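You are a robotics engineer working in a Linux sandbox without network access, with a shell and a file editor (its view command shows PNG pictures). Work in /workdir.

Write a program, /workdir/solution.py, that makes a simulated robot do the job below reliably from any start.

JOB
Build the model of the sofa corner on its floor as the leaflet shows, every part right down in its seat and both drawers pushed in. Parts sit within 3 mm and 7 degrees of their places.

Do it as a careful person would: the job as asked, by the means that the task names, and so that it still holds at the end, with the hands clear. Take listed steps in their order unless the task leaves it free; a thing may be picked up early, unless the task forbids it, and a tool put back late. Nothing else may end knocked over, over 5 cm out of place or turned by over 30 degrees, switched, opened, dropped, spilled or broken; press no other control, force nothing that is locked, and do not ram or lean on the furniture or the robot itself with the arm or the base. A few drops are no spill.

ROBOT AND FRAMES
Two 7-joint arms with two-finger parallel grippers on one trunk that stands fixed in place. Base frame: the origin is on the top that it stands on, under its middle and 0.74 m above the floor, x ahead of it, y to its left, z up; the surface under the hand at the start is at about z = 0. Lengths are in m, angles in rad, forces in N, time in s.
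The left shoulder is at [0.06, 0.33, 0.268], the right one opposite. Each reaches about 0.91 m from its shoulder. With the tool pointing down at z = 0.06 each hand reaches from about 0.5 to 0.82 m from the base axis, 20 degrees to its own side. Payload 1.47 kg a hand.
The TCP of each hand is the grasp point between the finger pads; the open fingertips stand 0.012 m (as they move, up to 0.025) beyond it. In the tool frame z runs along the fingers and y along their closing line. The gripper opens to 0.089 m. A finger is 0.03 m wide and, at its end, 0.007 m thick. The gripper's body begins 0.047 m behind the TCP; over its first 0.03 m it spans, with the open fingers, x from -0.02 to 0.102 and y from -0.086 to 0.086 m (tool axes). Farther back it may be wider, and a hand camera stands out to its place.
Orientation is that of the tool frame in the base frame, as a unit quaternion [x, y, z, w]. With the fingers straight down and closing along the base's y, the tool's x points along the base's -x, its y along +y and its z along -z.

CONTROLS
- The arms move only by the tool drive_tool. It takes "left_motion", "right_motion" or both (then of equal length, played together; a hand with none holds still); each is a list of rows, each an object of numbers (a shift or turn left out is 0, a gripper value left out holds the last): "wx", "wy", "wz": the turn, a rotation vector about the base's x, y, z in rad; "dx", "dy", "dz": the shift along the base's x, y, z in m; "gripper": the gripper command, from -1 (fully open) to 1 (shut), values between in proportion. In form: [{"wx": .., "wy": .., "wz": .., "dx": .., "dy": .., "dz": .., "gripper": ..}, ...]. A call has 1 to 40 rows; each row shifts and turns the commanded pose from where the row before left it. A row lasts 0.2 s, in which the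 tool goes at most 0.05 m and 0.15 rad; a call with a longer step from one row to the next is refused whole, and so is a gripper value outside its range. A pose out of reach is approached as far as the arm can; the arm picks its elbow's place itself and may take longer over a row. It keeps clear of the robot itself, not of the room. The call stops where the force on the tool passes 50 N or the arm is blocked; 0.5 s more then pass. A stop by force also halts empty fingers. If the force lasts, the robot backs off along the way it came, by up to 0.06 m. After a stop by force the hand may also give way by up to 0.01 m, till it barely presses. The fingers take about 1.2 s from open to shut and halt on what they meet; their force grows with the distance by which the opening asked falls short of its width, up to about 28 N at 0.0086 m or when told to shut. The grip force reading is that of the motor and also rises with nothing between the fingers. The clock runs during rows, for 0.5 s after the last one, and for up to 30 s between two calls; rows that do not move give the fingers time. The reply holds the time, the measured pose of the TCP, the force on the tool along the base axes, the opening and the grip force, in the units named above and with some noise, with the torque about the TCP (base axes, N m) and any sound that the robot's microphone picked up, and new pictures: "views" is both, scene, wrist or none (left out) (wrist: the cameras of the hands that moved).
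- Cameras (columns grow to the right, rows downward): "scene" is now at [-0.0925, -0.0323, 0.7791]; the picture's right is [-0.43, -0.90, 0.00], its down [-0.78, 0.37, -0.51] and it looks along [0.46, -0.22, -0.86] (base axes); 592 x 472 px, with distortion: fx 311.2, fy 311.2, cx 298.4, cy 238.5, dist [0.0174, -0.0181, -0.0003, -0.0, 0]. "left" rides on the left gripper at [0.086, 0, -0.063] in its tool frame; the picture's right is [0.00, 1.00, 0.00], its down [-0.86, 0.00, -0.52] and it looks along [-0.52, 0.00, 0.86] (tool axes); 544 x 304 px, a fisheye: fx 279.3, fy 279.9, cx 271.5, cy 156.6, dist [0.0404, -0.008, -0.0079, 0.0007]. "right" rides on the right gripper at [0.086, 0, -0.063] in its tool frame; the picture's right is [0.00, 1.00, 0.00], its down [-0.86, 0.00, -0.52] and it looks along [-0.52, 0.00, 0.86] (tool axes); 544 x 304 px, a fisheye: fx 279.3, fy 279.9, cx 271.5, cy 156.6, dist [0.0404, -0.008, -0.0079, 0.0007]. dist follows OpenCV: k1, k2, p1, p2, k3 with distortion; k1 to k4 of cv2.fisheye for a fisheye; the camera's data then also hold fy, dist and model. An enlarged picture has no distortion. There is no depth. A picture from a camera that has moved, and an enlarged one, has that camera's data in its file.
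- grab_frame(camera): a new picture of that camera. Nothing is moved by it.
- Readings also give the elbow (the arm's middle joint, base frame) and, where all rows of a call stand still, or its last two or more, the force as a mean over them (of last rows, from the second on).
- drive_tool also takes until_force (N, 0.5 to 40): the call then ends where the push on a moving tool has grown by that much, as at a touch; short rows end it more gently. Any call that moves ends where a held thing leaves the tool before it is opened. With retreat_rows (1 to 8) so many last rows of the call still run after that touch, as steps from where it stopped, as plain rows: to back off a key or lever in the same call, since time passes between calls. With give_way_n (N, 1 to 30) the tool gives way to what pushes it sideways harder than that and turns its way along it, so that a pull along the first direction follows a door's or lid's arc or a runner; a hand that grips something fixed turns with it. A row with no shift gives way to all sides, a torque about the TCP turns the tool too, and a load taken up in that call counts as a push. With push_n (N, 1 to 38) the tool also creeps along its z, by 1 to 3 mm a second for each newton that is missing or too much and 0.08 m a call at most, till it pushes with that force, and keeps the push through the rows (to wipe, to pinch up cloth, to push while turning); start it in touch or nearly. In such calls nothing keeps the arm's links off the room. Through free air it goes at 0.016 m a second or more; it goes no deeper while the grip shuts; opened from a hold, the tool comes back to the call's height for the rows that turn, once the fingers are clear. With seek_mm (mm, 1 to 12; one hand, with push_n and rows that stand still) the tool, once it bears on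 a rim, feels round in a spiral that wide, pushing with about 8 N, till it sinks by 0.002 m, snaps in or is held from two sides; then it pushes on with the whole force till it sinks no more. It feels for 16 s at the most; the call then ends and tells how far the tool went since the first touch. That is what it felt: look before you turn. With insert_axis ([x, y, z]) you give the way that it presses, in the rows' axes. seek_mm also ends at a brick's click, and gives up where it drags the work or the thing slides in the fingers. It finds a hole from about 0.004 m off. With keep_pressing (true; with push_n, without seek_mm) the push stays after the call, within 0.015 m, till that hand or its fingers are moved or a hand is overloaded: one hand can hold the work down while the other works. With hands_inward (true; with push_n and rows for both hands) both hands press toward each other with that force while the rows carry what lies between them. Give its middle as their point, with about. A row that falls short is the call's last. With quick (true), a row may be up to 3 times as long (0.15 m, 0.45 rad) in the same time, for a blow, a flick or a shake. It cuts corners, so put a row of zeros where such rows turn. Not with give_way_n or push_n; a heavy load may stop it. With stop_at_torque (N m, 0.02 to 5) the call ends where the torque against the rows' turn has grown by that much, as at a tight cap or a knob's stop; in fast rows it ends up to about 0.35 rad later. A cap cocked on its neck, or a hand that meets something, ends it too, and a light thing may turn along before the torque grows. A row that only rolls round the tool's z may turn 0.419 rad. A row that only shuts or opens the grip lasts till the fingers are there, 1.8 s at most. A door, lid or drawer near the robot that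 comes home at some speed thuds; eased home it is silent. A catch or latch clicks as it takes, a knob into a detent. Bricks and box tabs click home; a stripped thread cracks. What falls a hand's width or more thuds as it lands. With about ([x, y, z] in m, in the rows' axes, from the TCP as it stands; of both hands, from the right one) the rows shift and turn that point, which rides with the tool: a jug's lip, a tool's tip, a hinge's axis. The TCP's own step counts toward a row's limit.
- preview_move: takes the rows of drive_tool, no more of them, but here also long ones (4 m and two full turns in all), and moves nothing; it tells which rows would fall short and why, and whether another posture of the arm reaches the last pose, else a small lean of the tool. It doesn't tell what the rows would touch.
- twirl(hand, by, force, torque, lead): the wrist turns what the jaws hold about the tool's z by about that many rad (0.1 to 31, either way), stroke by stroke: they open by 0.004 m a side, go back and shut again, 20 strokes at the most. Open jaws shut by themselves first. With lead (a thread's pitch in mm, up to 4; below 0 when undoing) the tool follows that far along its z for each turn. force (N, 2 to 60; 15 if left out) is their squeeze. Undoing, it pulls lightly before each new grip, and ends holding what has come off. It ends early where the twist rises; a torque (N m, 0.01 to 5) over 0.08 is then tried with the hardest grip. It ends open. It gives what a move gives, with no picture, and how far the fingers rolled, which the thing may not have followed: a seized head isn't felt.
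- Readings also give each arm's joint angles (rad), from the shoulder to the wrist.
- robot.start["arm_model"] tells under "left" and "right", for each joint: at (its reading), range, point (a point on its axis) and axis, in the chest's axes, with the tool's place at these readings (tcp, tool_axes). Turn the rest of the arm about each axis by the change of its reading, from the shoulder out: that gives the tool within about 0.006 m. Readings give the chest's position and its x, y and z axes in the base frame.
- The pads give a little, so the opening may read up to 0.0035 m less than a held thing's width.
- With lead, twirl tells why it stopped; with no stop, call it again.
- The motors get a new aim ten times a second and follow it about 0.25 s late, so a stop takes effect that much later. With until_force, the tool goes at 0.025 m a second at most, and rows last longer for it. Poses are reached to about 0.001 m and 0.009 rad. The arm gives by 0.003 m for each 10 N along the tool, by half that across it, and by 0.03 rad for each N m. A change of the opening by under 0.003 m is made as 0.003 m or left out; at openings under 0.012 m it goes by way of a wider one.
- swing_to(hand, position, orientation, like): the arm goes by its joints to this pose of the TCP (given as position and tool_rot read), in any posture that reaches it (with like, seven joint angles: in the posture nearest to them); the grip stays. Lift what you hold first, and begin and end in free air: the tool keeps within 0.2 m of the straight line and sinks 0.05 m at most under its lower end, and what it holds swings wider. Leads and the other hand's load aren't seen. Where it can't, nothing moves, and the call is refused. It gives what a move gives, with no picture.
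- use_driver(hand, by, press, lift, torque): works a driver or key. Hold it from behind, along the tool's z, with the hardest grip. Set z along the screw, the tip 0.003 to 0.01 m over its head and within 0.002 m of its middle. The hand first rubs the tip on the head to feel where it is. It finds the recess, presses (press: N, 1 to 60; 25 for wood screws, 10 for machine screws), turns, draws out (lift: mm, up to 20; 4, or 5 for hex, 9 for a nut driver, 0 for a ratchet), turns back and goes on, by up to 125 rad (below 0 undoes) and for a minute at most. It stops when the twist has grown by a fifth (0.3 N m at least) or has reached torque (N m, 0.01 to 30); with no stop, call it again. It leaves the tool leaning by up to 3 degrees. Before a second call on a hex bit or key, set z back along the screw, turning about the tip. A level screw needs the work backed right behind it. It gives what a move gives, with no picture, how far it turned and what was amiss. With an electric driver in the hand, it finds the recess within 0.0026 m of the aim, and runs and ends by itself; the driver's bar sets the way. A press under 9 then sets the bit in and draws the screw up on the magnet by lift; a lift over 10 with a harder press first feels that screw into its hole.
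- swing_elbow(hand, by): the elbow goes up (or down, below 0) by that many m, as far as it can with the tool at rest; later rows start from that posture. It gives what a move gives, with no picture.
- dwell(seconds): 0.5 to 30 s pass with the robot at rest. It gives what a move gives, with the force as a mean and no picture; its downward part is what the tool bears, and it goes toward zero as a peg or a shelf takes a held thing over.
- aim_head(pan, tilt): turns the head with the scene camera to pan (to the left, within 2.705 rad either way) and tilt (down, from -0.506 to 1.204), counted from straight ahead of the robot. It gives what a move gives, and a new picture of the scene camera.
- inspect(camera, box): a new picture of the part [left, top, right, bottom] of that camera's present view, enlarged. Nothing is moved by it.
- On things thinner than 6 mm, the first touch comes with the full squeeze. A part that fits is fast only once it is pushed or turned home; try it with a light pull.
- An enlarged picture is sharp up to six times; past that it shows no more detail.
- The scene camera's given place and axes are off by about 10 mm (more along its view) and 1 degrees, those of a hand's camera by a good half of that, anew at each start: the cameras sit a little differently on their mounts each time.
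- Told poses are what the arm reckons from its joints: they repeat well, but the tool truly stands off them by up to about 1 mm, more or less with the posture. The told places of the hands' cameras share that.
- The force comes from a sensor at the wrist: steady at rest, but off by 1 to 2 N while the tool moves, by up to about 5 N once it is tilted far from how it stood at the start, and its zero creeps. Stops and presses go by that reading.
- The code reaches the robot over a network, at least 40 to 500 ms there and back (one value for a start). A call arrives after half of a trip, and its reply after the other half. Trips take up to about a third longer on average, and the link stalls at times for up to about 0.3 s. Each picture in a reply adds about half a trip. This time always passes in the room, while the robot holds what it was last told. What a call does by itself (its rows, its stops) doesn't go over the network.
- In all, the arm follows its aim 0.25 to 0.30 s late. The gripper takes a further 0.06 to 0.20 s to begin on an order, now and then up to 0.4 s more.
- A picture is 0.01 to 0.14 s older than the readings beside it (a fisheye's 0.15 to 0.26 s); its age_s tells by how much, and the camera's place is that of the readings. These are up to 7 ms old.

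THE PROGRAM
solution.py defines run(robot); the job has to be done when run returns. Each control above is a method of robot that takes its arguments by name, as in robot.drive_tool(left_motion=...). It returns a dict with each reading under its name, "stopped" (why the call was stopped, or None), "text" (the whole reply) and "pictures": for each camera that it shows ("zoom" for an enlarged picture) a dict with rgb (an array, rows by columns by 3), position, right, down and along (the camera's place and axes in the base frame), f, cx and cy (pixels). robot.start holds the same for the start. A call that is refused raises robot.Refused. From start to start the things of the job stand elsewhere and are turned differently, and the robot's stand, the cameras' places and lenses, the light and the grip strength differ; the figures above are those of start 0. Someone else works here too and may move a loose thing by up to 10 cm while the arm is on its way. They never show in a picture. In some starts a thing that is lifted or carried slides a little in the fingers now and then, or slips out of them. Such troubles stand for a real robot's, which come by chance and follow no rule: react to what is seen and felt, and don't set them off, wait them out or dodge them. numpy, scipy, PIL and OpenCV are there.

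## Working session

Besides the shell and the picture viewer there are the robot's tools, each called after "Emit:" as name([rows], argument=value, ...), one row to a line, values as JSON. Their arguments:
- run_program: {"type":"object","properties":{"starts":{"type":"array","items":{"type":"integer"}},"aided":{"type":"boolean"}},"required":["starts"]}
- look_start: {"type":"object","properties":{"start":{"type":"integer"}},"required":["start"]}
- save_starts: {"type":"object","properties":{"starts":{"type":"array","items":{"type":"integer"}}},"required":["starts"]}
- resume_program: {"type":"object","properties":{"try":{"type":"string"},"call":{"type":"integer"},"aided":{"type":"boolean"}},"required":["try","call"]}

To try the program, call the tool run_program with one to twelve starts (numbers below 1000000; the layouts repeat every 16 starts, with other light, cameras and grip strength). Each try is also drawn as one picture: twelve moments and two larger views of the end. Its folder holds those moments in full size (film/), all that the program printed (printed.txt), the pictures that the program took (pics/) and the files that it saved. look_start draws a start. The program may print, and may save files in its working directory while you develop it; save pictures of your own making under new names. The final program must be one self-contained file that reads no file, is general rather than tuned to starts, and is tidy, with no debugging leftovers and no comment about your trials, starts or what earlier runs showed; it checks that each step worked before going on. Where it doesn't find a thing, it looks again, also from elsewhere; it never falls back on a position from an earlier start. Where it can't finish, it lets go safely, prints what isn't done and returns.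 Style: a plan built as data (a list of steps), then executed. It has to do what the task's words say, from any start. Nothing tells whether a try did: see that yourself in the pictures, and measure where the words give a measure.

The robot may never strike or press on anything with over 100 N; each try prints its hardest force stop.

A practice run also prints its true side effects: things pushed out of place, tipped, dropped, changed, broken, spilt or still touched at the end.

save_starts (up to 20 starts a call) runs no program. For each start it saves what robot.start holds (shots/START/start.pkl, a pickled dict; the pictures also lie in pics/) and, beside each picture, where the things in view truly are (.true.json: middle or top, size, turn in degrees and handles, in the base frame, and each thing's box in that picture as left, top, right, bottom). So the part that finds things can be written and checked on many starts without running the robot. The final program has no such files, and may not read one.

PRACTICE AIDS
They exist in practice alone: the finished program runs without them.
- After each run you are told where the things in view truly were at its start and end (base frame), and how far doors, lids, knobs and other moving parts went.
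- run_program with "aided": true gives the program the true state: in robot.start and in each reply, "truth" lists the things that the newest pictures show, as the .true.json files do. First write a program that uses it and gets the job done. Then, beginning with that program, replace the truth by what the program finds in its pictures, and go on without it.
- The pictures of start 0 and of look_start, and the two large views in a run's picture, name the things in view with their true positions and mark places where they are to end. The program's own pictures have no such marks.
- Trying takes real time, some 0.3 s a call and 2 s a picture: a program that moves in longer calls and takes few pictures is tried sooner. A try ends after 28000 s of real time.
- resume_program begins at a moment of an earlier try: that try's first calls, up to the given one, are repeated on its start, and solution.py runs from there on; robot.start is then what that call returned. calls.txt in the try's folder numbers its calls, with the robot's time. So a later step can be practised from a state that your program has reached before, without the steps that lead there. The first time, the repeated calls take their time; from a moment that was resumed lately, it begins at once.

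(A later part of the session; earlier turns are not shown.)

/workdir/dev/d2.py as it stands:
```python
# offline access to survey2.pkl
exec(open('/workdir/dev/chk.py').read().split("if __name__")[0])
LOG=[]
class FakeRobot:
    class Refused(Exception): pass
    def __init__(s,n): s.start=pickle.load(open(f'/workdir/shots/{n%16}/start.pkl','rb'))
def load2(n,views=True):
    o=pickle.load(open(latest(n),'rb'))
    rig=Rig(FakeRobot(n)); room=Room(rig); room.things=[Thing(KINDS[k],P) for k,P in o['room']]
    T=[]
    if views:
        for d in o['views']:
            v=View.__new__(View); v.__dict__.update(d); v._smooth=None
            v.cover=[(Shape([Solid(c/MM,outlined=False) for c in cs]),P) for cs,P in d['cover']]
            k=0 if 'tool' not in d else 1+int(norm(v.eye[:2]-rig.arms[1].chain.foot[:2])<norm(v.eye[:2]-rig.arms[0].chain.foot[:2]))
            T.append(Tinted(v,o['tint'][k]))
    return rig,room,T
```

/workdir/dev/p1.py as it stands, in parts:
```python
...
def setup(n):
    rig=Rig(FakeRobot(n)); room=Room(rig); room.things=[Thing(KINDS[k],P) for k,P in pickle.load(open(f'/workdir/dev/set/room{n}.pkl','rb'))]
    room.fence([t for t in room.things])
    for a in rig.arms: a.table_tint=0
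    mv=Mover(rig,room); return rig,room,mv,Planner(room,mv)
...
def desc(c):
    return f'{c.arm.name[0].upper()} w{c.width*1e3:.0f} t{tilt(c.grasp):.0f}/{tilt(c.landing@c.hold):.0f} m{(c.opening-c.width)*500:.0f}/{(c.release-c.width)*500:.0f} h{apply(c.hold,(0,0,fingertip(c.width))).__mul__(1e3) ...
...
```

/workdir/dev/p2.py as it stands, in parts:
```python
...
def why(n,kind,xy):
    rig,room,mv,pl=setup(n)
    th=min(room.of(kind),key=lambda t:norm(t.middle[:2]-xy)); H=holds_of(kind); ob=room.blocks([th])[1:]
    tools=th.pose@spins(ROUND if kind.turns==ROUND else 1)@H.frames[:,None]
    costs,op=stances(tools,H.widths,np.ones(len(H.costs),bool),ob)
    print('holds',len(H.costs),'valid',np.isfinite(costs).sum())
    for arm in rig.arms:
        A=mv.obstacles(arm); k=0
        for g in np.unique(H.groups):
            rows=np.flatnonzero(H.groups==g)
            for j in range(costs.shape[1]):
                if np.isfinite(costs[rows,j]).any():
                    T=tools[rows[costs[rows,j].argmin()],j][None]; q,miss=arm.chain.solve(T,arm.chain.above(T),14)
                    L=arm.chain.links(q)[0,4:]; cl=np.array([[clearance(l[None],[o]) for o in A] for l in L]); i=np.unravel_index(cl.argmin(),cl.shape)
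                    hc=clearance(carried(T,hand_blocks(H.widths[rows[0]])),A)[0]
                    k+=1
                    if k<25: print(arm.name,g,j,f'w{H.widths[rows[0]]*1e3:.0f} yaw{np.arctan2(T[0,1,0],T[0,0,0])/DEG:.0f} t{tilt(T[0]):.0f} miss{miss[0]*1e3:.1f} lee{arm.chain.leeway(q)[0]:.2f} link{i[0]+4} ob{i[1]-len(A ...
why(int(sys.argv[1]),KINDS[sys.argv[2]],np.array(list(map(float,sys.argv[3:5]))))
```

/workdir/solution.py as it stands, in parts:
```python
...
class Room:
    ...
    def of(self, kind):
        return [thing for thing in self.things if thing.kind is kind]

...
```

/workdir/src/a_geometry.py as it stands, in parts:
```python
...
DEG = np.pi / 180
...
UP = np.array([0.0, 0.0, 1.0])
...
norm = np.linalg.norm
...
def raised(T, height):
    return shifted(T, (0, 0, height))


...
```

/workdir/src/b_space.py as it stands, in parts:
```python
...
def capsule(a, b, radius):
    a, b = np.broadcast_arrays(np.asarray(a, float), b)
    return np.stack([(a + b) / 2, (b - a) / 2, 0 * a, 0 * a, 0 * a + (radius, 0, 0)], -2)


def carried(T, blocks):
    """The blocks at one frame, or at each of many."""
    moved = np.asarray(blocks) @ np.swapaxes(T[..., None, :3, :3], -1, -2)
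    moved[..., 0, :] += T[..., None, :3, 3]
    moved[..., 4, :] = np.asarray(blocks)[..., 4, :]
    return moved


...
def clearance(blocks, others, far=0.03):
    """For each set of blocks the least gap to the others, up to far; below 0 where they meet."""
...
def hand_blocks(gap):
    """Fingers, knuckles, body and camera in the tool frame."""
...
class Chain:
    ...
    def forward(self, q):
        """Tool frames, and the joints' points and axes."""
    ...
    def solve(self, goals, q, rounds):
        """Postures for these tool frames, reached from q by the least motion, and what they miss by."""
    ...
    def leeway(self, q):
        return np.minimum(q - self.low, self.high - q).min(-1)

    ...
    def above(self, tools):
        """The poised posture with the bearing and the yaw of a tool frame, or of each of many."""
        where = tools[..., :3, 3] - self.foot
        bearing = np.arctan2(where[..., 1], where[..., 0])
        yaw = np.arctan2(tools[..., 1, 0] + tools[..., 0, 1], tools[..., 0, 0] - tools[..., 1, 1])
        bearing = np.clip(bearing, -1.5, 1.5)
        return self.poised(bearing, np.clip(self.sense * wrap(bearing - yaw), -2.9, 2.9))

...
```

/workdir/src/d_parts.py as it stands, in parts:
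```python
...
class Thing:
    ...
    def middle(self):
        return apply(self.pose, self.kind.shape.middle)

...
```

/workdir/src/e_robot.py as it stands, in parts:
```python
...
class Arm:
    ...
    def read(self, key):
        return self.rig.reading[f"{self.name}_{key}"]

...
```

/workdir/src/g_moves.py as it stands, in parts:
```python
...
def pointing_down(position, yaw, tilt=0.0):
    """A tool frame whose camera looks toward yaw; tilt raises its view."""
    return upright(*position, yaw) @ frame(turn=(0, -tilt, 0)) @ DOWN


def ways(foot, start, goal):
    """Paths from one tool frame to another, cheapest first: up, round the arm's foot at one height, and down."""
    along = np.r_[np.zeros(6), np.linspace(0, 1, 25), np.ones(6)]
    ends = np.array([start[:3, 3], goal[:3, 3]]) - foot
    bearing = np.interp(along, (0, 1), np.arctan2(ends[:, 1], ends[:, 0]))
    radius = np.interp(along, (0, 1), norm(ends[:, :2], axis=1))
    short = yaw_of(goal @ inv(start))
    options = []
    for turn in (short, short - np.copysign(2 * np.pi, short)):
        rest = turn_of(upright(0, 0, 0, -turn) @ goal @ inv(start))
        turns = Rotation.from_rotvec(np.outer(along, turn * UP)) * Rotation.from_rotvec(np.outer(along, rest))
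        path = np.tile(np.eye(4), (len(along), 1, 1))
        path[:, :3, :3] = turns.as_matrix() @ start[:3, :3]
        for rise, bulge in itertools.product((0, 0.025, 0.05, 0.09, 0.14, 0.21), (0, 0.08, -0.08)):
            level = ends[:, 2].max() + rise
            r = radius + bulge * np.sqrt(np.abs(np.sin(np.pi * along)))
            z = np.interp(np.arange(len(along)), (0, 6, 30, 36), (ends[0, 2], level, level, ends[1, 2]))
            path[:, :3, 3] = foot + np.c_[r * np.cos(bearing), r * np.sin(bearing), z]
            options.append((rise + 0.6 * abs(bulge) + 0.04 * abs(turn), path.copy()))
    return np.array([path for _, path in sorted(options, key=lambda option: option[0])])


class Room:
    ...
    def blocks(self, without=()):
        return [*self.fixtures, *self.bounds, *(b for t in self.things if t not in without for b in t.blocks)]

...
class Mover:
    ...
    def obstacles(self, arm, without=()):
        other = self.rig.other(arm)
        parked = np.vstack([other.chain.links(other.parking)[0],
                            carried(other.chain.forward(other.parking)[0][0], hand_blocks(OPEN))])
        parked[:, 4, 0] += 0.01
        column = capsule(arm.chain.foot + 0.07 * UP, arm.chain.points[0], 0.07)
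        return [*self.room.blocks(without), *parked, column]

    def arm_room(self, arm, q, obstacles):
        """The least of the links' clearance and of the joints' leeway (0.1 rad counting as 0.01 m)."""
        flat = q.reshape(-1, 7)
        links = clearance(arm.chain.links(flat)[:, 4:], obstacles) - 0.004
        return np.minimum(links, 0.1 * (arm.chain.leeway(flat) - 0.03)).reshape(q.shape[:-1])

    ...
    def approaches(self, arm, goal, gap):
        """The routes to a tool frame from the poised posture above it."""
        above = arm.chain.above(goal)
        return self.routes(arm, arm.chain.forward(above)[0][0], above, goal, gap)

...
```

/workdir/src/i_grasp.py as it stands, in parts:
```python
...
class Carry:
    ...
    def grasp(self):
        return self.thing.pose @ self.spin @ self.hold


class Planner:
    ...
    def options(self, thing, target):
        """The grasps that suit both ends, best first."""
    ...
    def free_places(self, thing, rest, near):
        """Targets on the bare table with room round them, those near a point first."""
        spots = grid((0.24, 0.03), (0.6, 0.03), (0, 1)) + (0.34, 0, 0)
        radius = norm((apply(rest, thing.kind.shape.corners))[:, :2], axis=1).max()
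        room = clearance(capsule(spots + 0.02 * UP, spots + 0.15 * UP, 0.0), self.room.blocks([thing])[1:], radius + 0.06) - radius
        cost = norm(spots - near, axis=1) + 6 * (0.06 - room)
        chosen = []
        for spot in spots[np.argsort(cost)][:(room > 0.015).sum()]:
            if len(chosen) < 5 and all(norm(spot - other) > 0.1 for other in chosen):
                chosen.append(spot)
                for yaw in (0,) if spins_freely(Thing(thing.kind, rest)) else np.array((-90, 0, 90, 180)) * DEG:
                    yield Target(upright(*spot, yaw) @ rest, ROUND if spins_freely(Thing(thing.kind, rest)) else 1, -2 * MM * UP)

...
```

```bash
cd /workdir && sed -i 's/if k<25:/if k<int(sys.argv[5]):/' dev/p2.py && sed -i 's/hc=clearance(carried(T,hand_blocks(H.widths\[rows\[0\]\])),A)\[0\]/hc=clearance(carried(T,hand_blocks(H.widths[rows[0]])),mv.obstacles(arm,[th])[1:])[0]/' dev/p2.py && python dev/p2.py 0 drawer 0.63 -0.58 6; python dev/p2.py 1 trestle 0.15 -0.38 20;python dev/p2.py 3 "table top" 0.07 -0.14 8; python dev/p2.py 11 pad 0.47 -0.25 5;  python dev/p2.py 11 armrest 0.6 0.05 5; python dev/p2.py 5 trestle 0.17 -0.53 8
```

```text
holds 8284 valid 456
left 40 0 w12 yaw-167 t-30 miss308.8 lee0.10 link4 ob-90 30 hand30 [ 1.1  1.6 -0.2  0.  -0.2  1.3 -1.8]
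left 41 0 w12 yaw-167 t-15 miss320.4 lee0.09 link4 ob-90 30 hand11 [ 1.   1.6 -0.1  0.  -0.1  1.3 -1.9]
left 66 0 w43 yaw13 t-0 miss314.6 lee0.08 link4 ob-90 30 hand10 [ 1.   1.6 -0.   0.   0.   1.4  1.3]
left 67 0 w43 yaw13 t15 miss302.7 lee0.09 link4 ob-90 30 hand29 [ 1.1  1.6 -0.1  0.  -0.1  1.3  1.3]
left 68 0 w43 yaw13 t30 miss296.7 lee0.10 link4 ob-90 30 hand30 [ 1.1  1.6 -0.2  0.1 -0.2  1.3  1.4]
right 40 0 w12 yaw-167 t-30 miss0.0 lee1.28 link7 ob-75 28 hand30 [-0.6  0.7  0.2  1.9  0.7  0.3  1.8]
right 41 0 w12 yaw-167 t-15 miss0.0 lee0.77 link4 ob-90 30 hand11 [-0.5  0.7  0.   1.7  0.3  0.6  2.3]
right 66 0 w43 yaw13 t-0 miss0.0 lee1.40 link4 ob-90 30 hand10 [-0.5  0.7 -0.   1.7  0.   0.8 -0.7]
right 67 0 w43 yaw13 t15 miss0.0 lee1.24 link4 ob-90 30 hand29 [-0.5  0.6  0.1  1.9  0.3  0.5 -1. ]
right 68 0 w43 yaw13 t30 miss0.0 lee1.17 link8 ob-75 23 hand30 [-0.7  0.6  0.2  2.   0.9  0.3 -1.6]
holds 12894 valid 562
left 22 0 w48 yaw-95 t-30 miss120.3 lee0.13 link7 ob-19 -108 hand-0 [ 1.5  1.5 -0.   0.1 -0.1  2.  -0.2]
left 23 0 w48 yaw-95 t-15 miss74.6 lee0.20 link7 ob-19 -110 hand1 [ 1.5  1.5 -0.   0.1 -0.   1.7 -0.2]
left 37 0 w48 yaw85 t15 miss74.6 lee0.11 link7 ob-19 -110 hand1 [ 1.5  1.5 -0.   0.1 -0.   1.7  2.9]
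left 38 0 w48 yaw85 t30 miss128.6 lee0.11 link7 ob-19 -107 hand5 [ 1.5  1.5 -0.   0.1 -0.   2.   2.9]
left 39 0 w48 yaw85 t45 miss173.5 lee0.08 link7 ob-19 -105 hand7 [ 1.5  1.6 -0.1  0.  -0.1  2.2  2.9]
left 40 0 w48 yaw85 t60 miss209.2 lee0.03 link7 ob-19 -95 hand4 [ 1.5  1.6 -0.1 -0.  -0.1  2.3  2.9]
left 68 0 w12 yaw175 t30 miss44.7 lee0.25 link7 ob-19 -14 hand-1 [ 1.2  1.5  0.2  0.2  0.3  1.6 -2. ]
left 69 0 w12 yaw175 t45 miss64.9 lee0.25 link4 ob-90 30 hand10 [ 1.2  1.5  0.2  0.2  0.5  1.7 -2. ]
left 70 0 w12 yaw175 t60 miss88.2 lee0.20 link4 ob-90 30 hand14 [ 1.1  1.6  0.2  0.1  0.6  1.8 -2. ]
left 88 0 w12 yaw-5 t-30 miss33.8 lee0.26 link7 ob-19 -41 hand6 [1.3 1.5 0.2 0.2 0.3 1.6 1.2]
left 89 0 w12 yaw-5 t-15 miss15.3 lee0.28 link7 ob-19 -86 hand2 [1.3 1.4 0.1 0.2 0.2 1.6 1.3]
left 90 0 w12 yaw-5 t-0 miss1.7 lee0.45 link7 ob-19 -114 hand-5 [ 1.4  1.3 -0.   0.4  0.   1.4  1.3]
right 22 0 w48 yaw-95 t-30 miss0.0 lee0.02 link6 ob-1 8 hand-5 [-0.9 -0.6 -0.3  3.1  0.1  1.1  0.5]
right 23 0 w48 yaw-95 t-15 miss0.0 lee-0.14 link6 ob-1 -40 hand-4 [-0.9 -1.1 -0.2  3.3  0.   1.1  0.6]
right 37 0 w48 yaw85 t15 miss0.0 lee-0.14 link6 ob-1 -40 hand-4 [-0.9 -1.1 -0.2  3.3  0.   1.1 -2.5]
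right 38 0 w48 yaw85 t30 miss0.0 lee0.05 link6 ob-1 16 hand-0 [-0.9 -0.6 -0.3  3.1  0.1  1.  -2.7]
right 39 0 w48 yaw85 t45 miss0.0 lee0.15 link4 ob-90 30 hand5 [-0.8 -0.2 -0.4  2.9  0.2  1.1 -2.9]
right 40 0 w48 yaw85 t60 miss0.0 lee-0.03 link4 ob-90 30 hand-1 [-0.8  0.1 -0.5  2.8  0.4  1.3 -3.1]
right 68 0 w12 yaw175 t30 miss0.0 lee0.07 link4 ob-90 30 hand-6 [-0.4 -0.4  0.1  3.  -0.1  1.1  3. ]
right 69 0 w12 yaw175 t45 miss0.0 lee-0.02 link4 ob-90 30 hand10 [-0.4 -0.   0.1  2.8 -0.1  1.2  3.1]
right 70 0 w12 yaw175 t60 miss0.0 lee-0.06 link4 ob-90 30 hand14 [-0.4  0.2  0.1  2.6 -0.1  1.4  3.1]
right 88 0 w12 yaw-5 t-30 miss0.0 lee0.08 link6 ob-1 27 hand4 [-0.4 -0.6  0.2  3.1 -0.   1.1 -0.2]
right 89 0 w12 yaw-5 t-15 miss0.0 lee-0.07 link6 ob-1 -17 hand-1 [-0.4 -1.   0.1  3.2 -0.   1.2 -0.3]
right 90 0 w12 yaw-5 t-0 miss0.0 lee-0.25 link6 ob-1 -73 hand-6 [-0.5 -1.7 -0.   3.4 -0.   1.4 -0.4]
holds 6928 valid 94
left 0 0 w54 yaw95 t0 miss0.0 lee-0.02 link8 ob-18 23 hand8 [ 1.5  0.5  0.   2.  -0.   0.6 -3.1]
left 1 0 w54 yaw95 t15 miss0.0 lee-0.03 link8 ob-18 21 hand11 [ 1.5  0.5  0.   2.   0.   0.9 -3.1]
left 2 0 w54 yaw95 t30 miss0.0 lee-0.05 link8 ob-18 -63 hand3 [ 1.5  0.7  0.   1.6  0.   1.4 -3.1]
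left 23 0 w54 yaw95 t-15 miss0.0 lee0.04 link7 ob-87 -6 hand27 [ 1.5  0.4  0.   2.3 -0.1  0.2 -3. ]
left 35 0 w54 yaw-85 t-15 miss0.0 lee1.01 link7 ob-87 28 hand29 [1.5 0.4 0.  2.1 0.  0.9 0.1]
left 36 0 w54 yaw-85 t-0 miss0.0 lee0.77 link7 ob-87 -15 hand10 [ 1.5  0.3  0.   2.4 -0.   0.5  0.1]
left 37 0 w54 yaw-85 t15 miss0.0 lee0.81 link7 ob-87 -15 hand4 [ 1.5  0.4 -0.   2.4 -0.1  0.2  0.1]
right 0 0 w54 yaw95 t0 miss0.0 lee-0.29 link6 ob-1 -82 hand3 [ 1.5 -1.3 -0.   3.4 -0.   1.  -0.2]
right 1 0 w54 yaw95 t15 miss0.0 lee-0.25 link6 ob-1 -72 hand11 [ 1.5 -0.7 -0.   3.4  0.1  0.2 -0.2]
right 2 0 w54 yaw95 t30 miss0.0 lee-0.47 link6 ob-1 -126 hand-2 [ 1.7 -0.6 -0.4  3.6  0.2 -0.4 -0.6]
right 23 0 w54 yaw95 t-15 miss0.0 lee-0.00 link6 ob-1 3 hand27 [ 1.5 -0.5  0.   3.2 -0.   0.8 -0.1]
right 35 0 w54 yaw-85 t-15 miss0.0 lee-0.13 link6 ob-1 -35 hand29 [ 1.6 -0.4 -0.1  3.3  0.1  0.   2.9]
right 36 0 w54 yaw-85 t-0 miss0.0 lee0.04 link6 ob-1 21 hand10 [ 1.5 -0.3  0.   3.1  0.   0.4  3. ]
right 37 0 w54 yaw-85 t15 miss0.0 lee0.02 link6 ob-1 18 hand-1 [ 1.5 -0.4  0.   3.1 -0.   0.7  3. ]
holds 13656 valid 63
left 18 0 w64 yaw5 t-0 miss0.0 lee0.98 link4 ob-90 30 hand7 [ 1.   1.1  0.   1.  -0.   1.1  1.1]
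left 19 0 w64 yaw5 t15 miss0.0 lee1.07 link4 ob-90 30 hand11 [ 1.   1.  -0.   1.2 -0.3  0.9  1.3]
left 20 0 w64 yaw5 t30 miss0.0 lee1.10 link4 ob-90 30 hand7 [ 1.1  1.  -0.1  1.3 -0.6  0.8  1.6]
left 21 0 w64 yaw5 t45 miss0.0 lee1.09 link4 ob-90 30 hand7 [ 1.2  1.  -0.1  1.3 -0.9  0.8  1.9]
right 18 0 w64 yaw5 t-0 miss0.0 lee0.63 link4 ob-90 30 hand7 [ 0.2  0.2 -0.   2.5  0.   0.4  0.1]
right 19 0 w64 yaw5 t15 miss0.0 lee0.47 link4 ob-90 30 hand11 [ 0.2  0.1 -0.1  2.7 -0.2  0.   0.3]
right 20 0 w64 yaw5 t30 miss0.0 lee0.36 link4 ob-90 30 hand7 [ 0.1  0.3  0.2  2.8  0.4 -0.5 -0.2]
right 21 0 w64 yaw5 t45 miss0.0 lee0.33 link4 ob-90 30 hand7 [-0.1  0.6  0.5  2.8  0.3 -1.  -0.2]
holds 20864 valid 107
left 16 0 w17 yaw66 t-30 miss0.0 lee1.29 link8 ob-84 -4 hand8 [ 0.3  0.8 -0.   1.5  0.7  1.   1.1]
left 17 0 w17 yaw66 t-15 miss0.0 lee1.35 link8 ob-84 10 hand10 [ 0.4  0.7 -0.   1.6  0.3  0.9  1.3]
right 16 0 w17 yaw66 t-30 miss46.7 lee0.23 link4 ob-90 30 hand8 [ 0.7  1.5 -0.1  0.2 -0.2  1.9 -0.5]
right 17 0 w17 yaw66 t-15 miss12.0 lee0.30 link8 ob-84 22 hand10 [ 0.7  1.4 -0.   0.3 -0.1  1.7 -0.5]
holds 12894 valid 2196
left 0 0 w48 yaw119 t0 miss131.3 lee0.15 link7 ob-19 -108 hand10 [ 1.4  1.5  0.   0.1 -0.   1.5 -2.8]
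left 1 0 w48 yaw119 t15 miss176.2 lee0.10 link7 ob-19 -106 hand10 [ 1.4  1.5  0.   0.1  0.   1.7 -2.8]
left 2 0 w48 yaw119 t30 miss219.2 lee0.07 link7 ob-19 -104 hand3 [ 1.4  1.5  0.1  0.   0.1  1.9 -2.8]
left 21 0 w48 yaw119 t-45 miss0.0 lee0.75 link8 ob-20 -84 hand2 [ 1.6  1.3 -0.2  0.8 -0.4  0.4 -2.3]
left 22 0 w48 yaw119 t-30 miss40.9 lee0.41 link7 ob-20 -94 hand9 [ 1.5  1.4 -0.2  0.5 -0.1  0.8 -2.6]
left 23 0 w48 yaw119 t-15 miss75.3 lee0.24 link7 ob-19 -110 hand11 [ 1.5  1.5 -0.   0.2 -0.1  1.2 -2.7]
left 35 0 w48 yaw-61 t-15 miss172.6 lee0.11 link7 ob-19 -107 hand10 [1.4 1.5 0.  0.1 0.  1.7 0.4]
right 0 0 w48 yaw119 t0 miss0.0 lee-0.05 link6 ob-1 29 hand10 [-1.  -0.5 -0.   3.1 -0.   0.6 -3.1]
right 1 0 w48 yaw119 t15 miss0.0 lee-0.07 link4 ob-90 30 hand10 [-1.  -0.3 -0.   2.9 -0.   0.8 -3.1]
right 2 0 w48 yaw119 t30 miss0.0 lee-0.08 link4 ob-90 30 hand3 [-1.  -0.1 -0.   2.7  0.   1.1 -3.1]
right 21 0 w48 yaw119 t-45 miss0.0 lee-0.64 link6 ob-1 -148 hand0 [-1.1 -1.1  0.1  3.8 -0.1 -0.3 -3. ]
right 22 0 w48 yaw119 t-30 miss6.3 lee-0.38 link6 ob-1 -110 hand9 [-1.1 -1.  -0.   3.5 -0.1  0.1 -3.1]
right 23 0 w48 yaw119 t-15 miss0.0 lee-0.18 link6 ob-1 -50 hand11 [-1.  -0.9 -0.   3.3 -0.1  0.4 -3.1]
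right 35 0 w48 yaw-61 t-15 miss0.0 lee0.28 link4 ob-90 30 hand10 [-1.  -0.3 -0.   2.9  0.   0.8  0. ]
```

```bash
cd /workdir && python - <<'E'
p='/workdir/src/i_grasp.py'; s=open(p).read()
s=s.replace("room = clearance(capsule(spots + 0.02 * UP, spots + 0.15 * UP, 0.0), self.room.blocks([thing])[1:], radius + 0.06) - radius",
"room = clearance(capsule(spots, spots + 0.15 * UP, radius)[:, None], self.room.blocks([thing])[1:], 0.06)")
open(p,'w').write(s)
E
(python dev/p1.py 0 1 3 4 5 6 > /tmp/a.txt 2>&1 &  python dev/p1.py 10 11 13 15 > /tmp/b.txt 2>&1; wait); cat /tmp/a.txt /tmp/b.txt | grep -E "FAIL|DETOUR|done|Error" | cut -c1-190
```

```text
   0 right drawer DETOUR [ 0.63 -0.59] R w43 t-0/-0 m9/9 h[0, 2, 6] so10 to [0.43 0.03] R w12 t-0/-0 m9/9 h[0, -30, 3] so43 1.8s
0 done 37 s
   1 right trestle FAIL [ 0.15 -0.38] 13.7s
1 done 32 s
   3 front right leg FAIL [0.12 0.23] 18.0s
   3 table top FAIL [ 0.07 -0.14] 12.3s
3 done 64 s
   4 right trestle DETOUR [ 0.21 -0.25] R w12 t-45/-45 m9/9 h[0, 22, 32] so10 to [ 0.4  -0.18] R w48 t0/0 m5/5 h[0, 0, 17] so18 9.1s
4 done 33 s
   5 right trestle DETOUR [ 0.17 -0.53] R w48 t-0/-0 m9/9 h[0, 0, 15] so10 to [ 0.4  -0.03] R w48 t-45/-45 m9/9 h[-12, 0, 37] so18 3.6s
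   5 right drawer DETOUR [ 0.38 -0.74] R w43 t-0/-0 m9/9 h[0, 2, 6] so10 to [ 0.4  -0.03] R w12 t-0/-0 m9/9 h[0, -30, 3] so43 1.6s
5 done 26 s
   6 right trestle DETOUR [ 0.13 -0.41] R w12 t45/45 m9/9 h[0, 9, 29] so10 to [0.43 0.03] L w48 t15/15 m9/5 h[4, 0, 21] so18 3.5s
   6 right drawer DETOUR [ 0.4  -0.61] R w43 t-0/-0 m9/9 h[0, 2, 6] so10 to [0.4  0.03] R w12 t-0/-0 m9/9 h[0, -30, 3] so43 1.3s
6 done 24 s
   10 front right leg DETOUR [ 0.16 -0.29] R w13 t-23/60 m9/9 h[0, -3, 19] so10 to [ 0.49 -0.15] R w13 t-0/-0 m9/9 h[0, 0, 18] so18 6.2s
   10 right armrest DETOUR [0.17 0.21] R w17 t-30/-30 m9/9 h[0, -6, 13] so10 to [0.46 0.  ] R w17 t-0/-0 m9/9 h[0, 0, 19] so56 6.6s
   10 right trestle FAIL [ 0.12 -0.4 ] 10.0s
10 done 49 s
   11 right seat pad DETOUR [ 0.47 -0.25] R w64 t-0/-0 m9/9 h[0, 20, 7] so10 to [0.34 0.03] R w41 t-0/-0 m9/9 h[-4, 0, 7] so20 2.6s
   11 right armrest FAIL [0.6  0.05] 11.0s
   11 right trestle FAIL [ 0.1  -0.43] 9.1s
   11 right drawer DETOUR [ 0.36 -0.73] R w43 t-0/-0 m9/9 h[0, 2, 6] so10 to [0.4  0.03] R w12 t-0/-0 m9/9 h[0, -30, 3] so43 1.2s
11 done 42 s
   13 front right leg FAIL [0.12 0.24] 27.8s
   13 table top FAIL [ 0.11 -0.17] 14.9s
13 done 89 s
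   15 table top DETOUR [ 0.13 -0.19] L w54 t-15/-15 m9/9 h[-4, 0, 7] so10 to [0.43 0.15] R w54 t-0/-0 m9/9 h[0, 0, 3] so17 2.0s
15 done 22 s
```

```bash
cd /workdir && cat > dev/p3.py <<'E'
exec(open('/workdir/dev/p1.py').read().split("if __name__")[0])
rig,room,mv,pl=setup(1)
for a in rig.arms: print(a.name,a.chain.low,a.chain.high)
a=rig.arms[1]
q=np.array([[0,-0.1,0,1.85,0,1.39,0],[0,-0.1,0,1.85,np.pi*0.98,-1.39,0],[0,0.2,0,1.7,np.pi*0.98,-1.24,0]])
T,P,_=a.chain.forward(q); print(T[:,:3,3],T[:,:3,2],T[:,:3,0]); print(P[0])
for r in (0.09,0.12,0.15,0.2,0.3,0.4,0.5,0.55):
    for z in (0.03,0.1,0.2):
        G=pointing_down((0.06+r,-0.33,z),1.5)[None]
        qq,m=a.chain.solve(G,q[2:3]*[1,1,1,1,1,1,1]+[0,0,0,0,0,0,1.5],25)
        print(r,z,qq[0].round(2),m.round(4),a.chain.leeway(qq).round(2),(mv.arm_room(a,qq,mv.obstacles(a)[-1:])*1e3).round())
E
python dev/p3.py
```

```text
left [-3.05 -2.02 -3.05 -0.05 -3.05 -1.66 -3.05] [3.05 2.06 3.05 3.16 3.05 3.11 3.05]
right [-3.05 -2.02 -3.05 -0.05 -3.05 -1.66 -3.05] [3.05 2.06 3.05 3.16 3.05 3.11 3.05]
[[ 0.51 -0.33  0.33]
 [ 0.36 -0.35  0.33]
 [ 0.44 -0.35  0.26]] [[ 0.   -0.   -1.  ]
 [ 0.   -0.06 -1.  ]
 [ 0.   -0.06 -1.  ]] [[ 1.    0.    0.  ]
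 [-1.   -0.01 -0.  ]
 [-1.   -0.02 -0.  ]]
[[ 0.06 -0.33  0.27]
 [ 0.06 -0.33  0.27]
 [ 0.03 -0.33  0.56]
 [ 0.08 -0.33  0.56]
 [ 0.43 -0.33  0.58]
 [ 0.43 -0.33  0.58]
 [ 0.51 -0.33  0.48]]
0.09 0.03 [ 0.36 -0.32 -0.22  3.06  2.96 -0.4  -1.19] [0.] [0.09] [-29.]
0.09 0.1 [ 0.38 -0.65 -0.2   3.    2.97 -0.8  -1.16] [0.] [0.09] [-29.]
0.09 0.2 [ 0.41 -0.86 -0.17  2.79  3.01 -1.2  -1.15] [0.] [0.05] [2.]
0.12 0.03 [ 0.29 -0.2  -0.22  2.95  3.03 -0.38 -1.32] [0.] [0.03] [-0.]
0.12 0.1 [ 0.31 -0.5  -0.2   2.9   3.   -0.73 -1.26] [0.] [0.06] [1.]
0.12 0.2 [ 0.35 -0.71 -0.18  2.72  3.01 -1.13 -1.23] [0.] [0.04] [1.]
0.15 0.03 [ 0.19 -0.09 -0.17  2.85  3.1  -0.39 -1.44] [0.] [-0.05] [-8.]
0.15 0.1 [ 0.24 -0.36 -0.18  2.8   3.04 -0.69 -1.35] [0.] [0.01] [-2.]
0.15 0.2 [ 0.29 -0.58 -0.17  2.64  3.03 -1.07 -1.31] [0.] [0.02] [-1.]
0.2 0.03 [-0.02  0.05  0.02  2.68  3.14 -0.42 -1.5 ] [0.] [-0.08] [-11.]
0.2 0.1 [ 0.09 -0.17 -0.08  2.64  3.12 -0.67 -1.47] [0.] [-0.07] [-10.]
0.2 0.2 [ 0.16 -0.37 -0.12  2.49  3.09 -1.02 -1.43] [0.] [-0.04] [-7.]
0.3 0.03 [-0.27  0.31  0.33  2.32  2.95 -0.54 -1.29] [0.] [0.11] [8.]
0.3 0.1 [-0.22  0.14  0.24  2.28  3.09 -0.73 -1.45] [0.] [-0.04] [-7.]
0.3 0.2 [-0.13 -0.03  0.13  2.16  3.15 -1.01 -1.5 ] [0.] [-0.09] [-12.]
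0.4 0.03 [-0.33  0.59  0.46  1.92  2.76 -0.72 -1.15] [0.] [0.29] [26.]
0.4 0.1 [-0.34  0.45  0.44  1.88  2.89 -0.87 -1.27] [0.] [0.16] [13.]
0.4 0.2 [-0.31  0.31  0.39  1.75  3.01 -1.11 -1.38] [0.] [0.05] [2.]
0.5 0.03 [-0.29  0.91  0.53  1.39  2.64 -0.98 -1.15] [0.] [0.41] [26.]
0.5 0.1 [-0.29  0.81  0.53  1.34  2.72 -1.1  -1.21] [0.] [0.33] [26.]
0.5 0.2 [-0.27  0.72  0.52  1.17  2.8  -1.33 -1.28] [0.] [0.26] [23.]
0.55 0.03 [-0.21  1.14  0.55  0.96  2.59 -1.17 -1.22] [0.] [0.46] [26.]
0.55 0.1 [-0.2   1.05  0.55  0.9   2.65 -1.3  -1.26] [0.] [0.36] [26.]
0.55 0.2 [-0.09  1.14  0.61  0.41  2.59 -1.65 -1.36] [0.] [0.01] [-2.]
```

```bash
cd /workdir && python - <<'E'
p='/workdir/src/g_moves.py'; s=open(p).read()
old=s[s.index("        for rise, bulge in itertools.product((0, 0.025"):s.index("            r = radius + bulge")]
new="""        low, high = np.sort(ends[:, 2])
        levels = [(low + rise, 0.1 - rise / 4) for rise in (0, 0.03, 0.06, 0.11) if low + rise < high - 0.02]
        levels += [(high + rise, rise) for rise in (0, 0.025, 0.05, 0.09, 0.14, 0.21)]
        for (level, rise), bulge in itertools.product(levels, (0, 0.08, -0.08, 0.16)):
"""
s=s.replace(old,new)
open(p,'w').write(s)
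E
(python dev/p1.py 1 3 10 > /tmp/a.txt 2>&1 &  python dev/p1.py 11 13 > /tmp/b.txt 2>&1; wait); cat /tmp/a.txt /tmp/b.txt | grep -E "FAIL|DETOUR|done|Error" | cut -c1-190;  python dev/p2.py 13 "table top" 0.11 -0.17 8;  python dev/p2.py 13 leg 0.12 0.24 300 | grep -v "lee-\|hand-\| -[0-9]* hand" | head -20
```

```text
   1 right trestle FAIL [ 0.15 -0.38] 18.7s
1 done 43 s
   3 front right leg FAIL [0.12 0.23] 41.1s
   3 table top FAIL [ 0.07 -0.14] 11.9s
3 done 100 s
   10 front right leg DETOUR [ 0.16 -0.29] R w13 t-23/60 m9/9 h[0, -3, 19] so10 to [ 0.49 -0.15] R w13 t-0/-0 m9/9 h[0, 0, 18] so18 5.5s
   10 right trestle FAIL [ 0.12 -0.4 ] 10.5s
10 done 32 s
   11 right seat pad DETOUR [ 0.47 -0.25] L w64 t-0/-0 m9/9 h[0, 0, 5] so10 to [0.34 0.03] R w41 t-0/-0 m9/9 h[-4, 0, 7] so20 2.7s
   11 right armrest FAIL [0.6  0.05] 12.8s
   11 right trestle FAIL [ 0.1  -0.43] 12.6s
   11 right drawer DETOUR [ 0.36 -0.73] R w43 t-0/-0 m9/9 h[0, 2, 6] so10 to [0.4  0.03] R w12 t-0/-0 m9/9 h[0, -30, 3] so43 1.4s
11 done 57 s
   13 front right leg FAIL [0.12 0.24] 27.9s
13 done 103 s
holds 6928 valid 162
left 0 0 w54 yaw-3 t0 miss0.0 lee1.02 link7 ob-87 21 hand30 [ 1.5  0.4  0.   2.1 -0.   0.6  1.5]
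left 1 0 w54 yaw-3 t15 miss0.0 lee1.05 link4 ob-90 30 hand20 [ 1.4  0.4 -0.   2.1 -0.5  0.6  1.8]
left 2 0 w54 yaw-3 t30 miss0.0 lee0.78 link7 ob-87 -8 hand30 [ 1.6  0.5  0.1  2.1 -0.8  0.8  2.3]
left 23 0 w54 yaw-3 t-15 miss0.0 lee1.06 link4 ob-90 30 hand21 [1.5 0.4 0.  2.1 0.4 0.7 1.1]
left 34 0 w54 yaw177 t-30 miss0.0 lee1.09 link7 ob-87 -8 hand30 [ 1.6  0.5  0.1  2.1 -0.8  0.8 -0.9]
left 35 0 w54 yaw177 t-15 miss0.0 lee1.05 link4 ob-90 30 hand20 [ 1.4  0.4 -0.   2.1 -0.5  0.6 -1.3]
left 36 0 w54 yaw177 t-0 miss0.0 lee1.08 link4 ob-90 30 hand18 [ 1.4  0.4  0.   2.1 -0.   0.6 -1.8]
right 0 0 w54 yaw-3 t0 miss0.0 lee-0.16 link6 ob-1 -45 hand26 [ 1.6 -0.8  0.   3.3  0.   0.6  1.6]
right 1 0 w54 yaw-3 t15 miss0.0 lee-0.15 link6 ob-1 -42 hand20 [ 1.1 -0.7  0.3  3.3 -0.2  0.4  1.5]
right 2 0 w54 yaw-3 t30 miss0.0 lee-0.03 link6 ob-1 -7 hand26 [ 1.5 -0.5  0.5  3.2 -0.4  0.7  2.3]
right 23 0 w54 yaw-3 t-15 miss0.0 lee-0.12 link6 ob-1 -31 hand21 [ 1.4 -0.7 -0.2  3.3  0.2  0.6  1.1]
right 34 0 w54 yaw177 t-30 miss0.0 lee-0.04 link6 ob-1 -8 hand26 [ 1.5 -0.5  0.5  3.2 -0.4  0.7 -0.8]
right 35 0 w54 yaw177 t-15 miss0.0 lee-0.15 link6 ob-1 -42 hand20 [ 1.1 -0.7  0.3  3.3 -0.2  0.4 -1.6]
right 36 0 w54 yaw177 t-0 miss0.0 lee-0.07 link6 ob-1 -17 hand18 [ 1.  -0.5 -0.   3.2 -0.   0.5 -2.1]
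holds 2285 valid 3167
left 15 10 w13 yaw-120 t-45 miss0.0 lee0.19 link8 ob-87 15 hand10 [ 1.2 -0.2  0.5  3.  -0.2  1.1 -0.3]
left 15 11 w13 yaw-105 t-45 miss0.0 lee0.25 link4 ob-90 30 hand17 [ 1.1 -0.2  0.4  2.9 -0.2  1.2 -0.2]
left 15 12 w13 yaw-90 t-45 miss0.0 lee0.30 link4 ob-90 30 hand17 [ 1.1 -0.1  0.2  2.9 -0.2  1.2 -0.1]
left 15 13 w13 yaw-75 t-45 miss0.0 lee0.33 link4 ob-90 30 hand17 [ 1.  -0.1  0.1  2.8 -0.1  1.2 -0.1]
left 15 19 w13 yaw15 t-45 miss0.0 lee0.19 link4 ob-90 30 hand10 [ 0.7 -0.3 -0.5  3.   0.2  1.1  0.3]
left 15 20 w13 yaw30 t-45 miss0.0 lee0.12 link4 ob-90 30 hand1 [ 0.6 -0.3 -0.6  3.   0.2  1.1  0.4]
left 16 11 w13 yaw-105 t-30 miss0.0 lee0.04 link6 ob-1 15 hand8 [ 1.2 -0.6  0.3  3.1 -0.1  1.1 -0.4]
left 16 12 w13 yaw-90 t-30 miss0.0 lee0.08 link6 ob-1 27 hand14 [ 1.1 -0.5  0.2  3.1 -0.1  1.1 -0.3]
left 16 13 w13 yaw-75 t-30 miss0.0 lee0.11 link4 ob-90 30 hand15 [ 1.  -0.5  0.1  3.  -0.   1.1 -0.2]
left 16 14 w13 yaw-60 t-30 miss0.0 lee0.13 link4 ob-90 30 hand17 [ 1.  -0.5  0.   3.  -0.   1.1 -0.1]
left 16 15 w13 yaw-45 t-30 miss0.0 lee0.13 link4 ob-90 30 hand17 [ 0.9 -0.5 -0.   3.   0.   1.1  0.1]
left 16 16 w13 yaw-30 t-30 miss0.0 lee0.11 link4 ob-90 30 hand15 [ 0.8 -0.5 -0.1  3.   0.   1.1  0.2]
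left 16 17 w13 yaw-15 t-30 miss0.0 lee0.08 link6 ob-1 27 hand14 [ 0.8 -0.5 -0.2  3.1  0.1  1.1  0.3]
left 16 18 w13 yaw-0 t-30 miss0.0 lee0.04 link6 ob-1 14 hand8 [ 0.7 -0.6 -0.3  3.1  0.1  1.1  0.4]
left 20 7 w13 yaw-165 t30 miss0.0 lee0.01 link6 ob-1 6 hand6 [ 0.6 -0.6 -0.4  3.1  0.1  1.  -2.6]
left 20 22 w13 yaw60 t30 miss0.0 lee0.04 link6 ob-1 14 hand5 [ 1.3 -0.5  0.3  3.1 -0.1  1.   2.7]
left 21 0 w13 yaw90 t45 miss0.0 lee0.00 link4 ob-90 30 hand15 [ 1.1  0.   0.2  2.8 -0.2  1.1  3.1]
left 21 5 w13 yaw165 t45 miss0.0 lee0.04 link4 ob-90 30 hand4 [ 0.8 -0.1 -0.2  2.9  0.2  1.2 -3. ]
left 21 6 w13 yaw180 t45 miss0.0 lee0.09 link4 ob-90 30 hand6 [ 0.7 -0.1 -0.3  2.9  0.2  1.1 -3. ]
```

```bash
cd /workdir && cat > dev/p4.py <<'E'
exec(open('/workdir/dev/p1.py').read().split("if __name__")[0])
n,kind,xy=int(sys.argv[1]),KINDS[sys.argv[2]],np.array(list(map(float,sys.argv[3:5])))
rig,room,mv,pl=setup(n)
th=min(room.of(kind),key=lambda t:norm(t.middle[:2]-xy))
place=next(pl.free_places(th,kind.rests[0],np.array([0.42,0.1,0])))
seen=set()
for pk,plc,c in pl.options(th,place):
    if pk in seen: continue
    seen.add(pk); arm=c.arm
    print(desc(c),'yaw',round(np.arctan2(c.grasp[1,0],c.grasp[0,0])/DEG))
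    for h in (0,0.02,0.04,0.06,0.09):
        G=raised(c.grasp,h)[None]; q,m=arm.chain.solve(G,arm.chain.above(G),14); ob=mv.obstacles(arm)
        R=mv.approaches(arm,G[0],c.opening)
        print('    ',h,'lee %.2f arm %.0f hand %.0f'%(arm.chain.leeway(q)[0],1e3*mv.arm_room(arm,q,ob)[0],1e3*clearance(carried(G,hand_blocks(c.opening)),mv.obstacles(arm,[th])[1:])[0]),len(R),end='')
    print()
    if len(seen)>=int(sys.argv[5]): break
E
python dev/p4.py 13 leg 0.12 0.24 5; python dev/p4.py 1 trestle 0.15 -0.38 4; python dev/p4.py 10 trestle 0.12 -0.4 4; python dev/p4.py 3 "table top" 0.07 -0.14 4; python dev/p4.py 11 armrest 0.6 0.05 4
```

```text
R w13 t15/15 m9/9 h[0, -6, 19] so10 yaw 60
     0 lee 1.08 arm 22 hand -1 0     0.02 lee 1.08 arm 19 hand -1 0     0.04 lee 1.09 arm 14 hand -1 0     0.06 lee 1.10 arm 10 hand -21 0     0.09 lee 1.12 arm 8 hand -48 0
R w13 t15/15 m9/9 h[0, 2, 19] so10 yaw 75
     0 lee 1.09 arm 20 hand -4 0     0.02 lee 1.09 arm 14 hand -4 0     0.04 lee 1.09 arm 9 hand -4 0     0.06 lee 1.10 arm 5 hand -23 0     0.09 lee 1.12 arm 1 hand -54 0
R w13 t30/30 m9/9 h[0, 4, 20] so10 yaw 60
     0 lee 0.99 arm 26 hand 4 0     0.02 lee 0.98 arm 26 hand 4 0     0.04 lee 0.97 arm 26 hand -3 0     0.06 lee 0.97 arm 26 hand -18 0     0.09 lee 0.96 arm 26 hand -33 0
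R w13 t-15/-15 m9/9 h[0, 6, 19] so10 yaw -120
     0 lee 0.57 arm 22 hand -1 0     0.02 lee 0.56 arm 19 hand -1 0     0.04 lee 0.55 arm 14 hand -1 0     0.06 lee 0.54 arm 10 hand -1 0     0.09 lee 0.52 arm 8 hand -14 0
R w13 t-30/-30 m9/9 h[0, -3, 22] so10 yaw -120
     0 lee 0.98 arm 26 hand 5 0     0.02 lee 0.98 arm 26 hand 5 0     0.04 lee 0.97 arm 26 hand 5 0     0.06 lee 0.96 arm 26 hand 5 0     0.09 lee 0.96 arm 26 hand 5 0
R w12 t-30/-30 m9/9 h[0, -6, 27] so10 yaw -5
     0 lee 0.10 arm 7 hand 9 19     0.02 lee 0.12 arm 9 hand 9 19     0.04 lee 0.14 arm 11 hand 7 19     0.06 lee 0.17 arm 14 hand 7 19     0.09 lee 0.23 arm 20 hand 7 19
R w48 t45/45 m5/9 h[-5, 0, 21] so10 yaw 85
     0 lee 0.12 arm 9 hand -2 0     0.02 lee 0.19 arm 16 hand -3 0     0.04 lee 0.21 arm 18 hand -5 0     0.06 lee 0.22 arm 19 hand -5 0     0.09 lee 0.26 arm 23 hand -5 0
R w48 t30/30 m5/9 h[0, 0, 13] so10 yaw 85
     0 lee 0.01 arm -2 hand -5 0     0.02 lee 0.02 arm -1 hand -7 0     0.04 lee 0.04 arm 1 hand -7 0     0.06 lee 0.06 arm 3 hand -7 0     0.09 lee 0.12 arm 9 hand -7 0
R w12 t30/30 m9/9 h[0, 15, 32] so10 yaw 175
     0 lee 0.07 arm 4 hand -8 0     0.02 lee 0.08 arm 5 hand -8 0     0.04 lee 0.10 arm 7 hand -8 0     0.06 lee 0.11 arm 8 hand -8 0     0.09 lee 0.12 arm 9 hand -8 0
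R w12 t-30/-30 m9/9 h[0, -12, 34] so10 yaw -5
     0 lee 0.09 arm 6 hand 12 17     0.02 lee 0.11 arm 8 hand 7 19     0.04 lee 0.14 arm 11 hand 7 19     0.06 lee 0.17 arm 14 hand 7 19     0.09 lee 0.23 arm 20 hand 7 19
R w12 t30/30 m9/9 h[0, -28, 30] so10 yaw 175
     0 lee 0.14 arm 11 hand -10 0     0.02 lee 0.16 arm 13 hand -10 0     0.04 lee 0.18 arm 15 hand -10 0     0.06 lee 0.21 arm 18 hand -10 0     0.09 lee 0.23 arm 20 hand -10 0
L w17 t-15/-15 m9/9 h[0, -10, 8] so10 yaw 66
     0 lee 1.33 arm 8 hand 6 0     0.02 lee 1.36 arm 8 hand 7 0     0.04 lee 1.39 arm 8 hand 7 0     0.06 lee 1.42 arm 8 hand 11 0     0.09 lee 1.46 arm 8 hand 11 0
```

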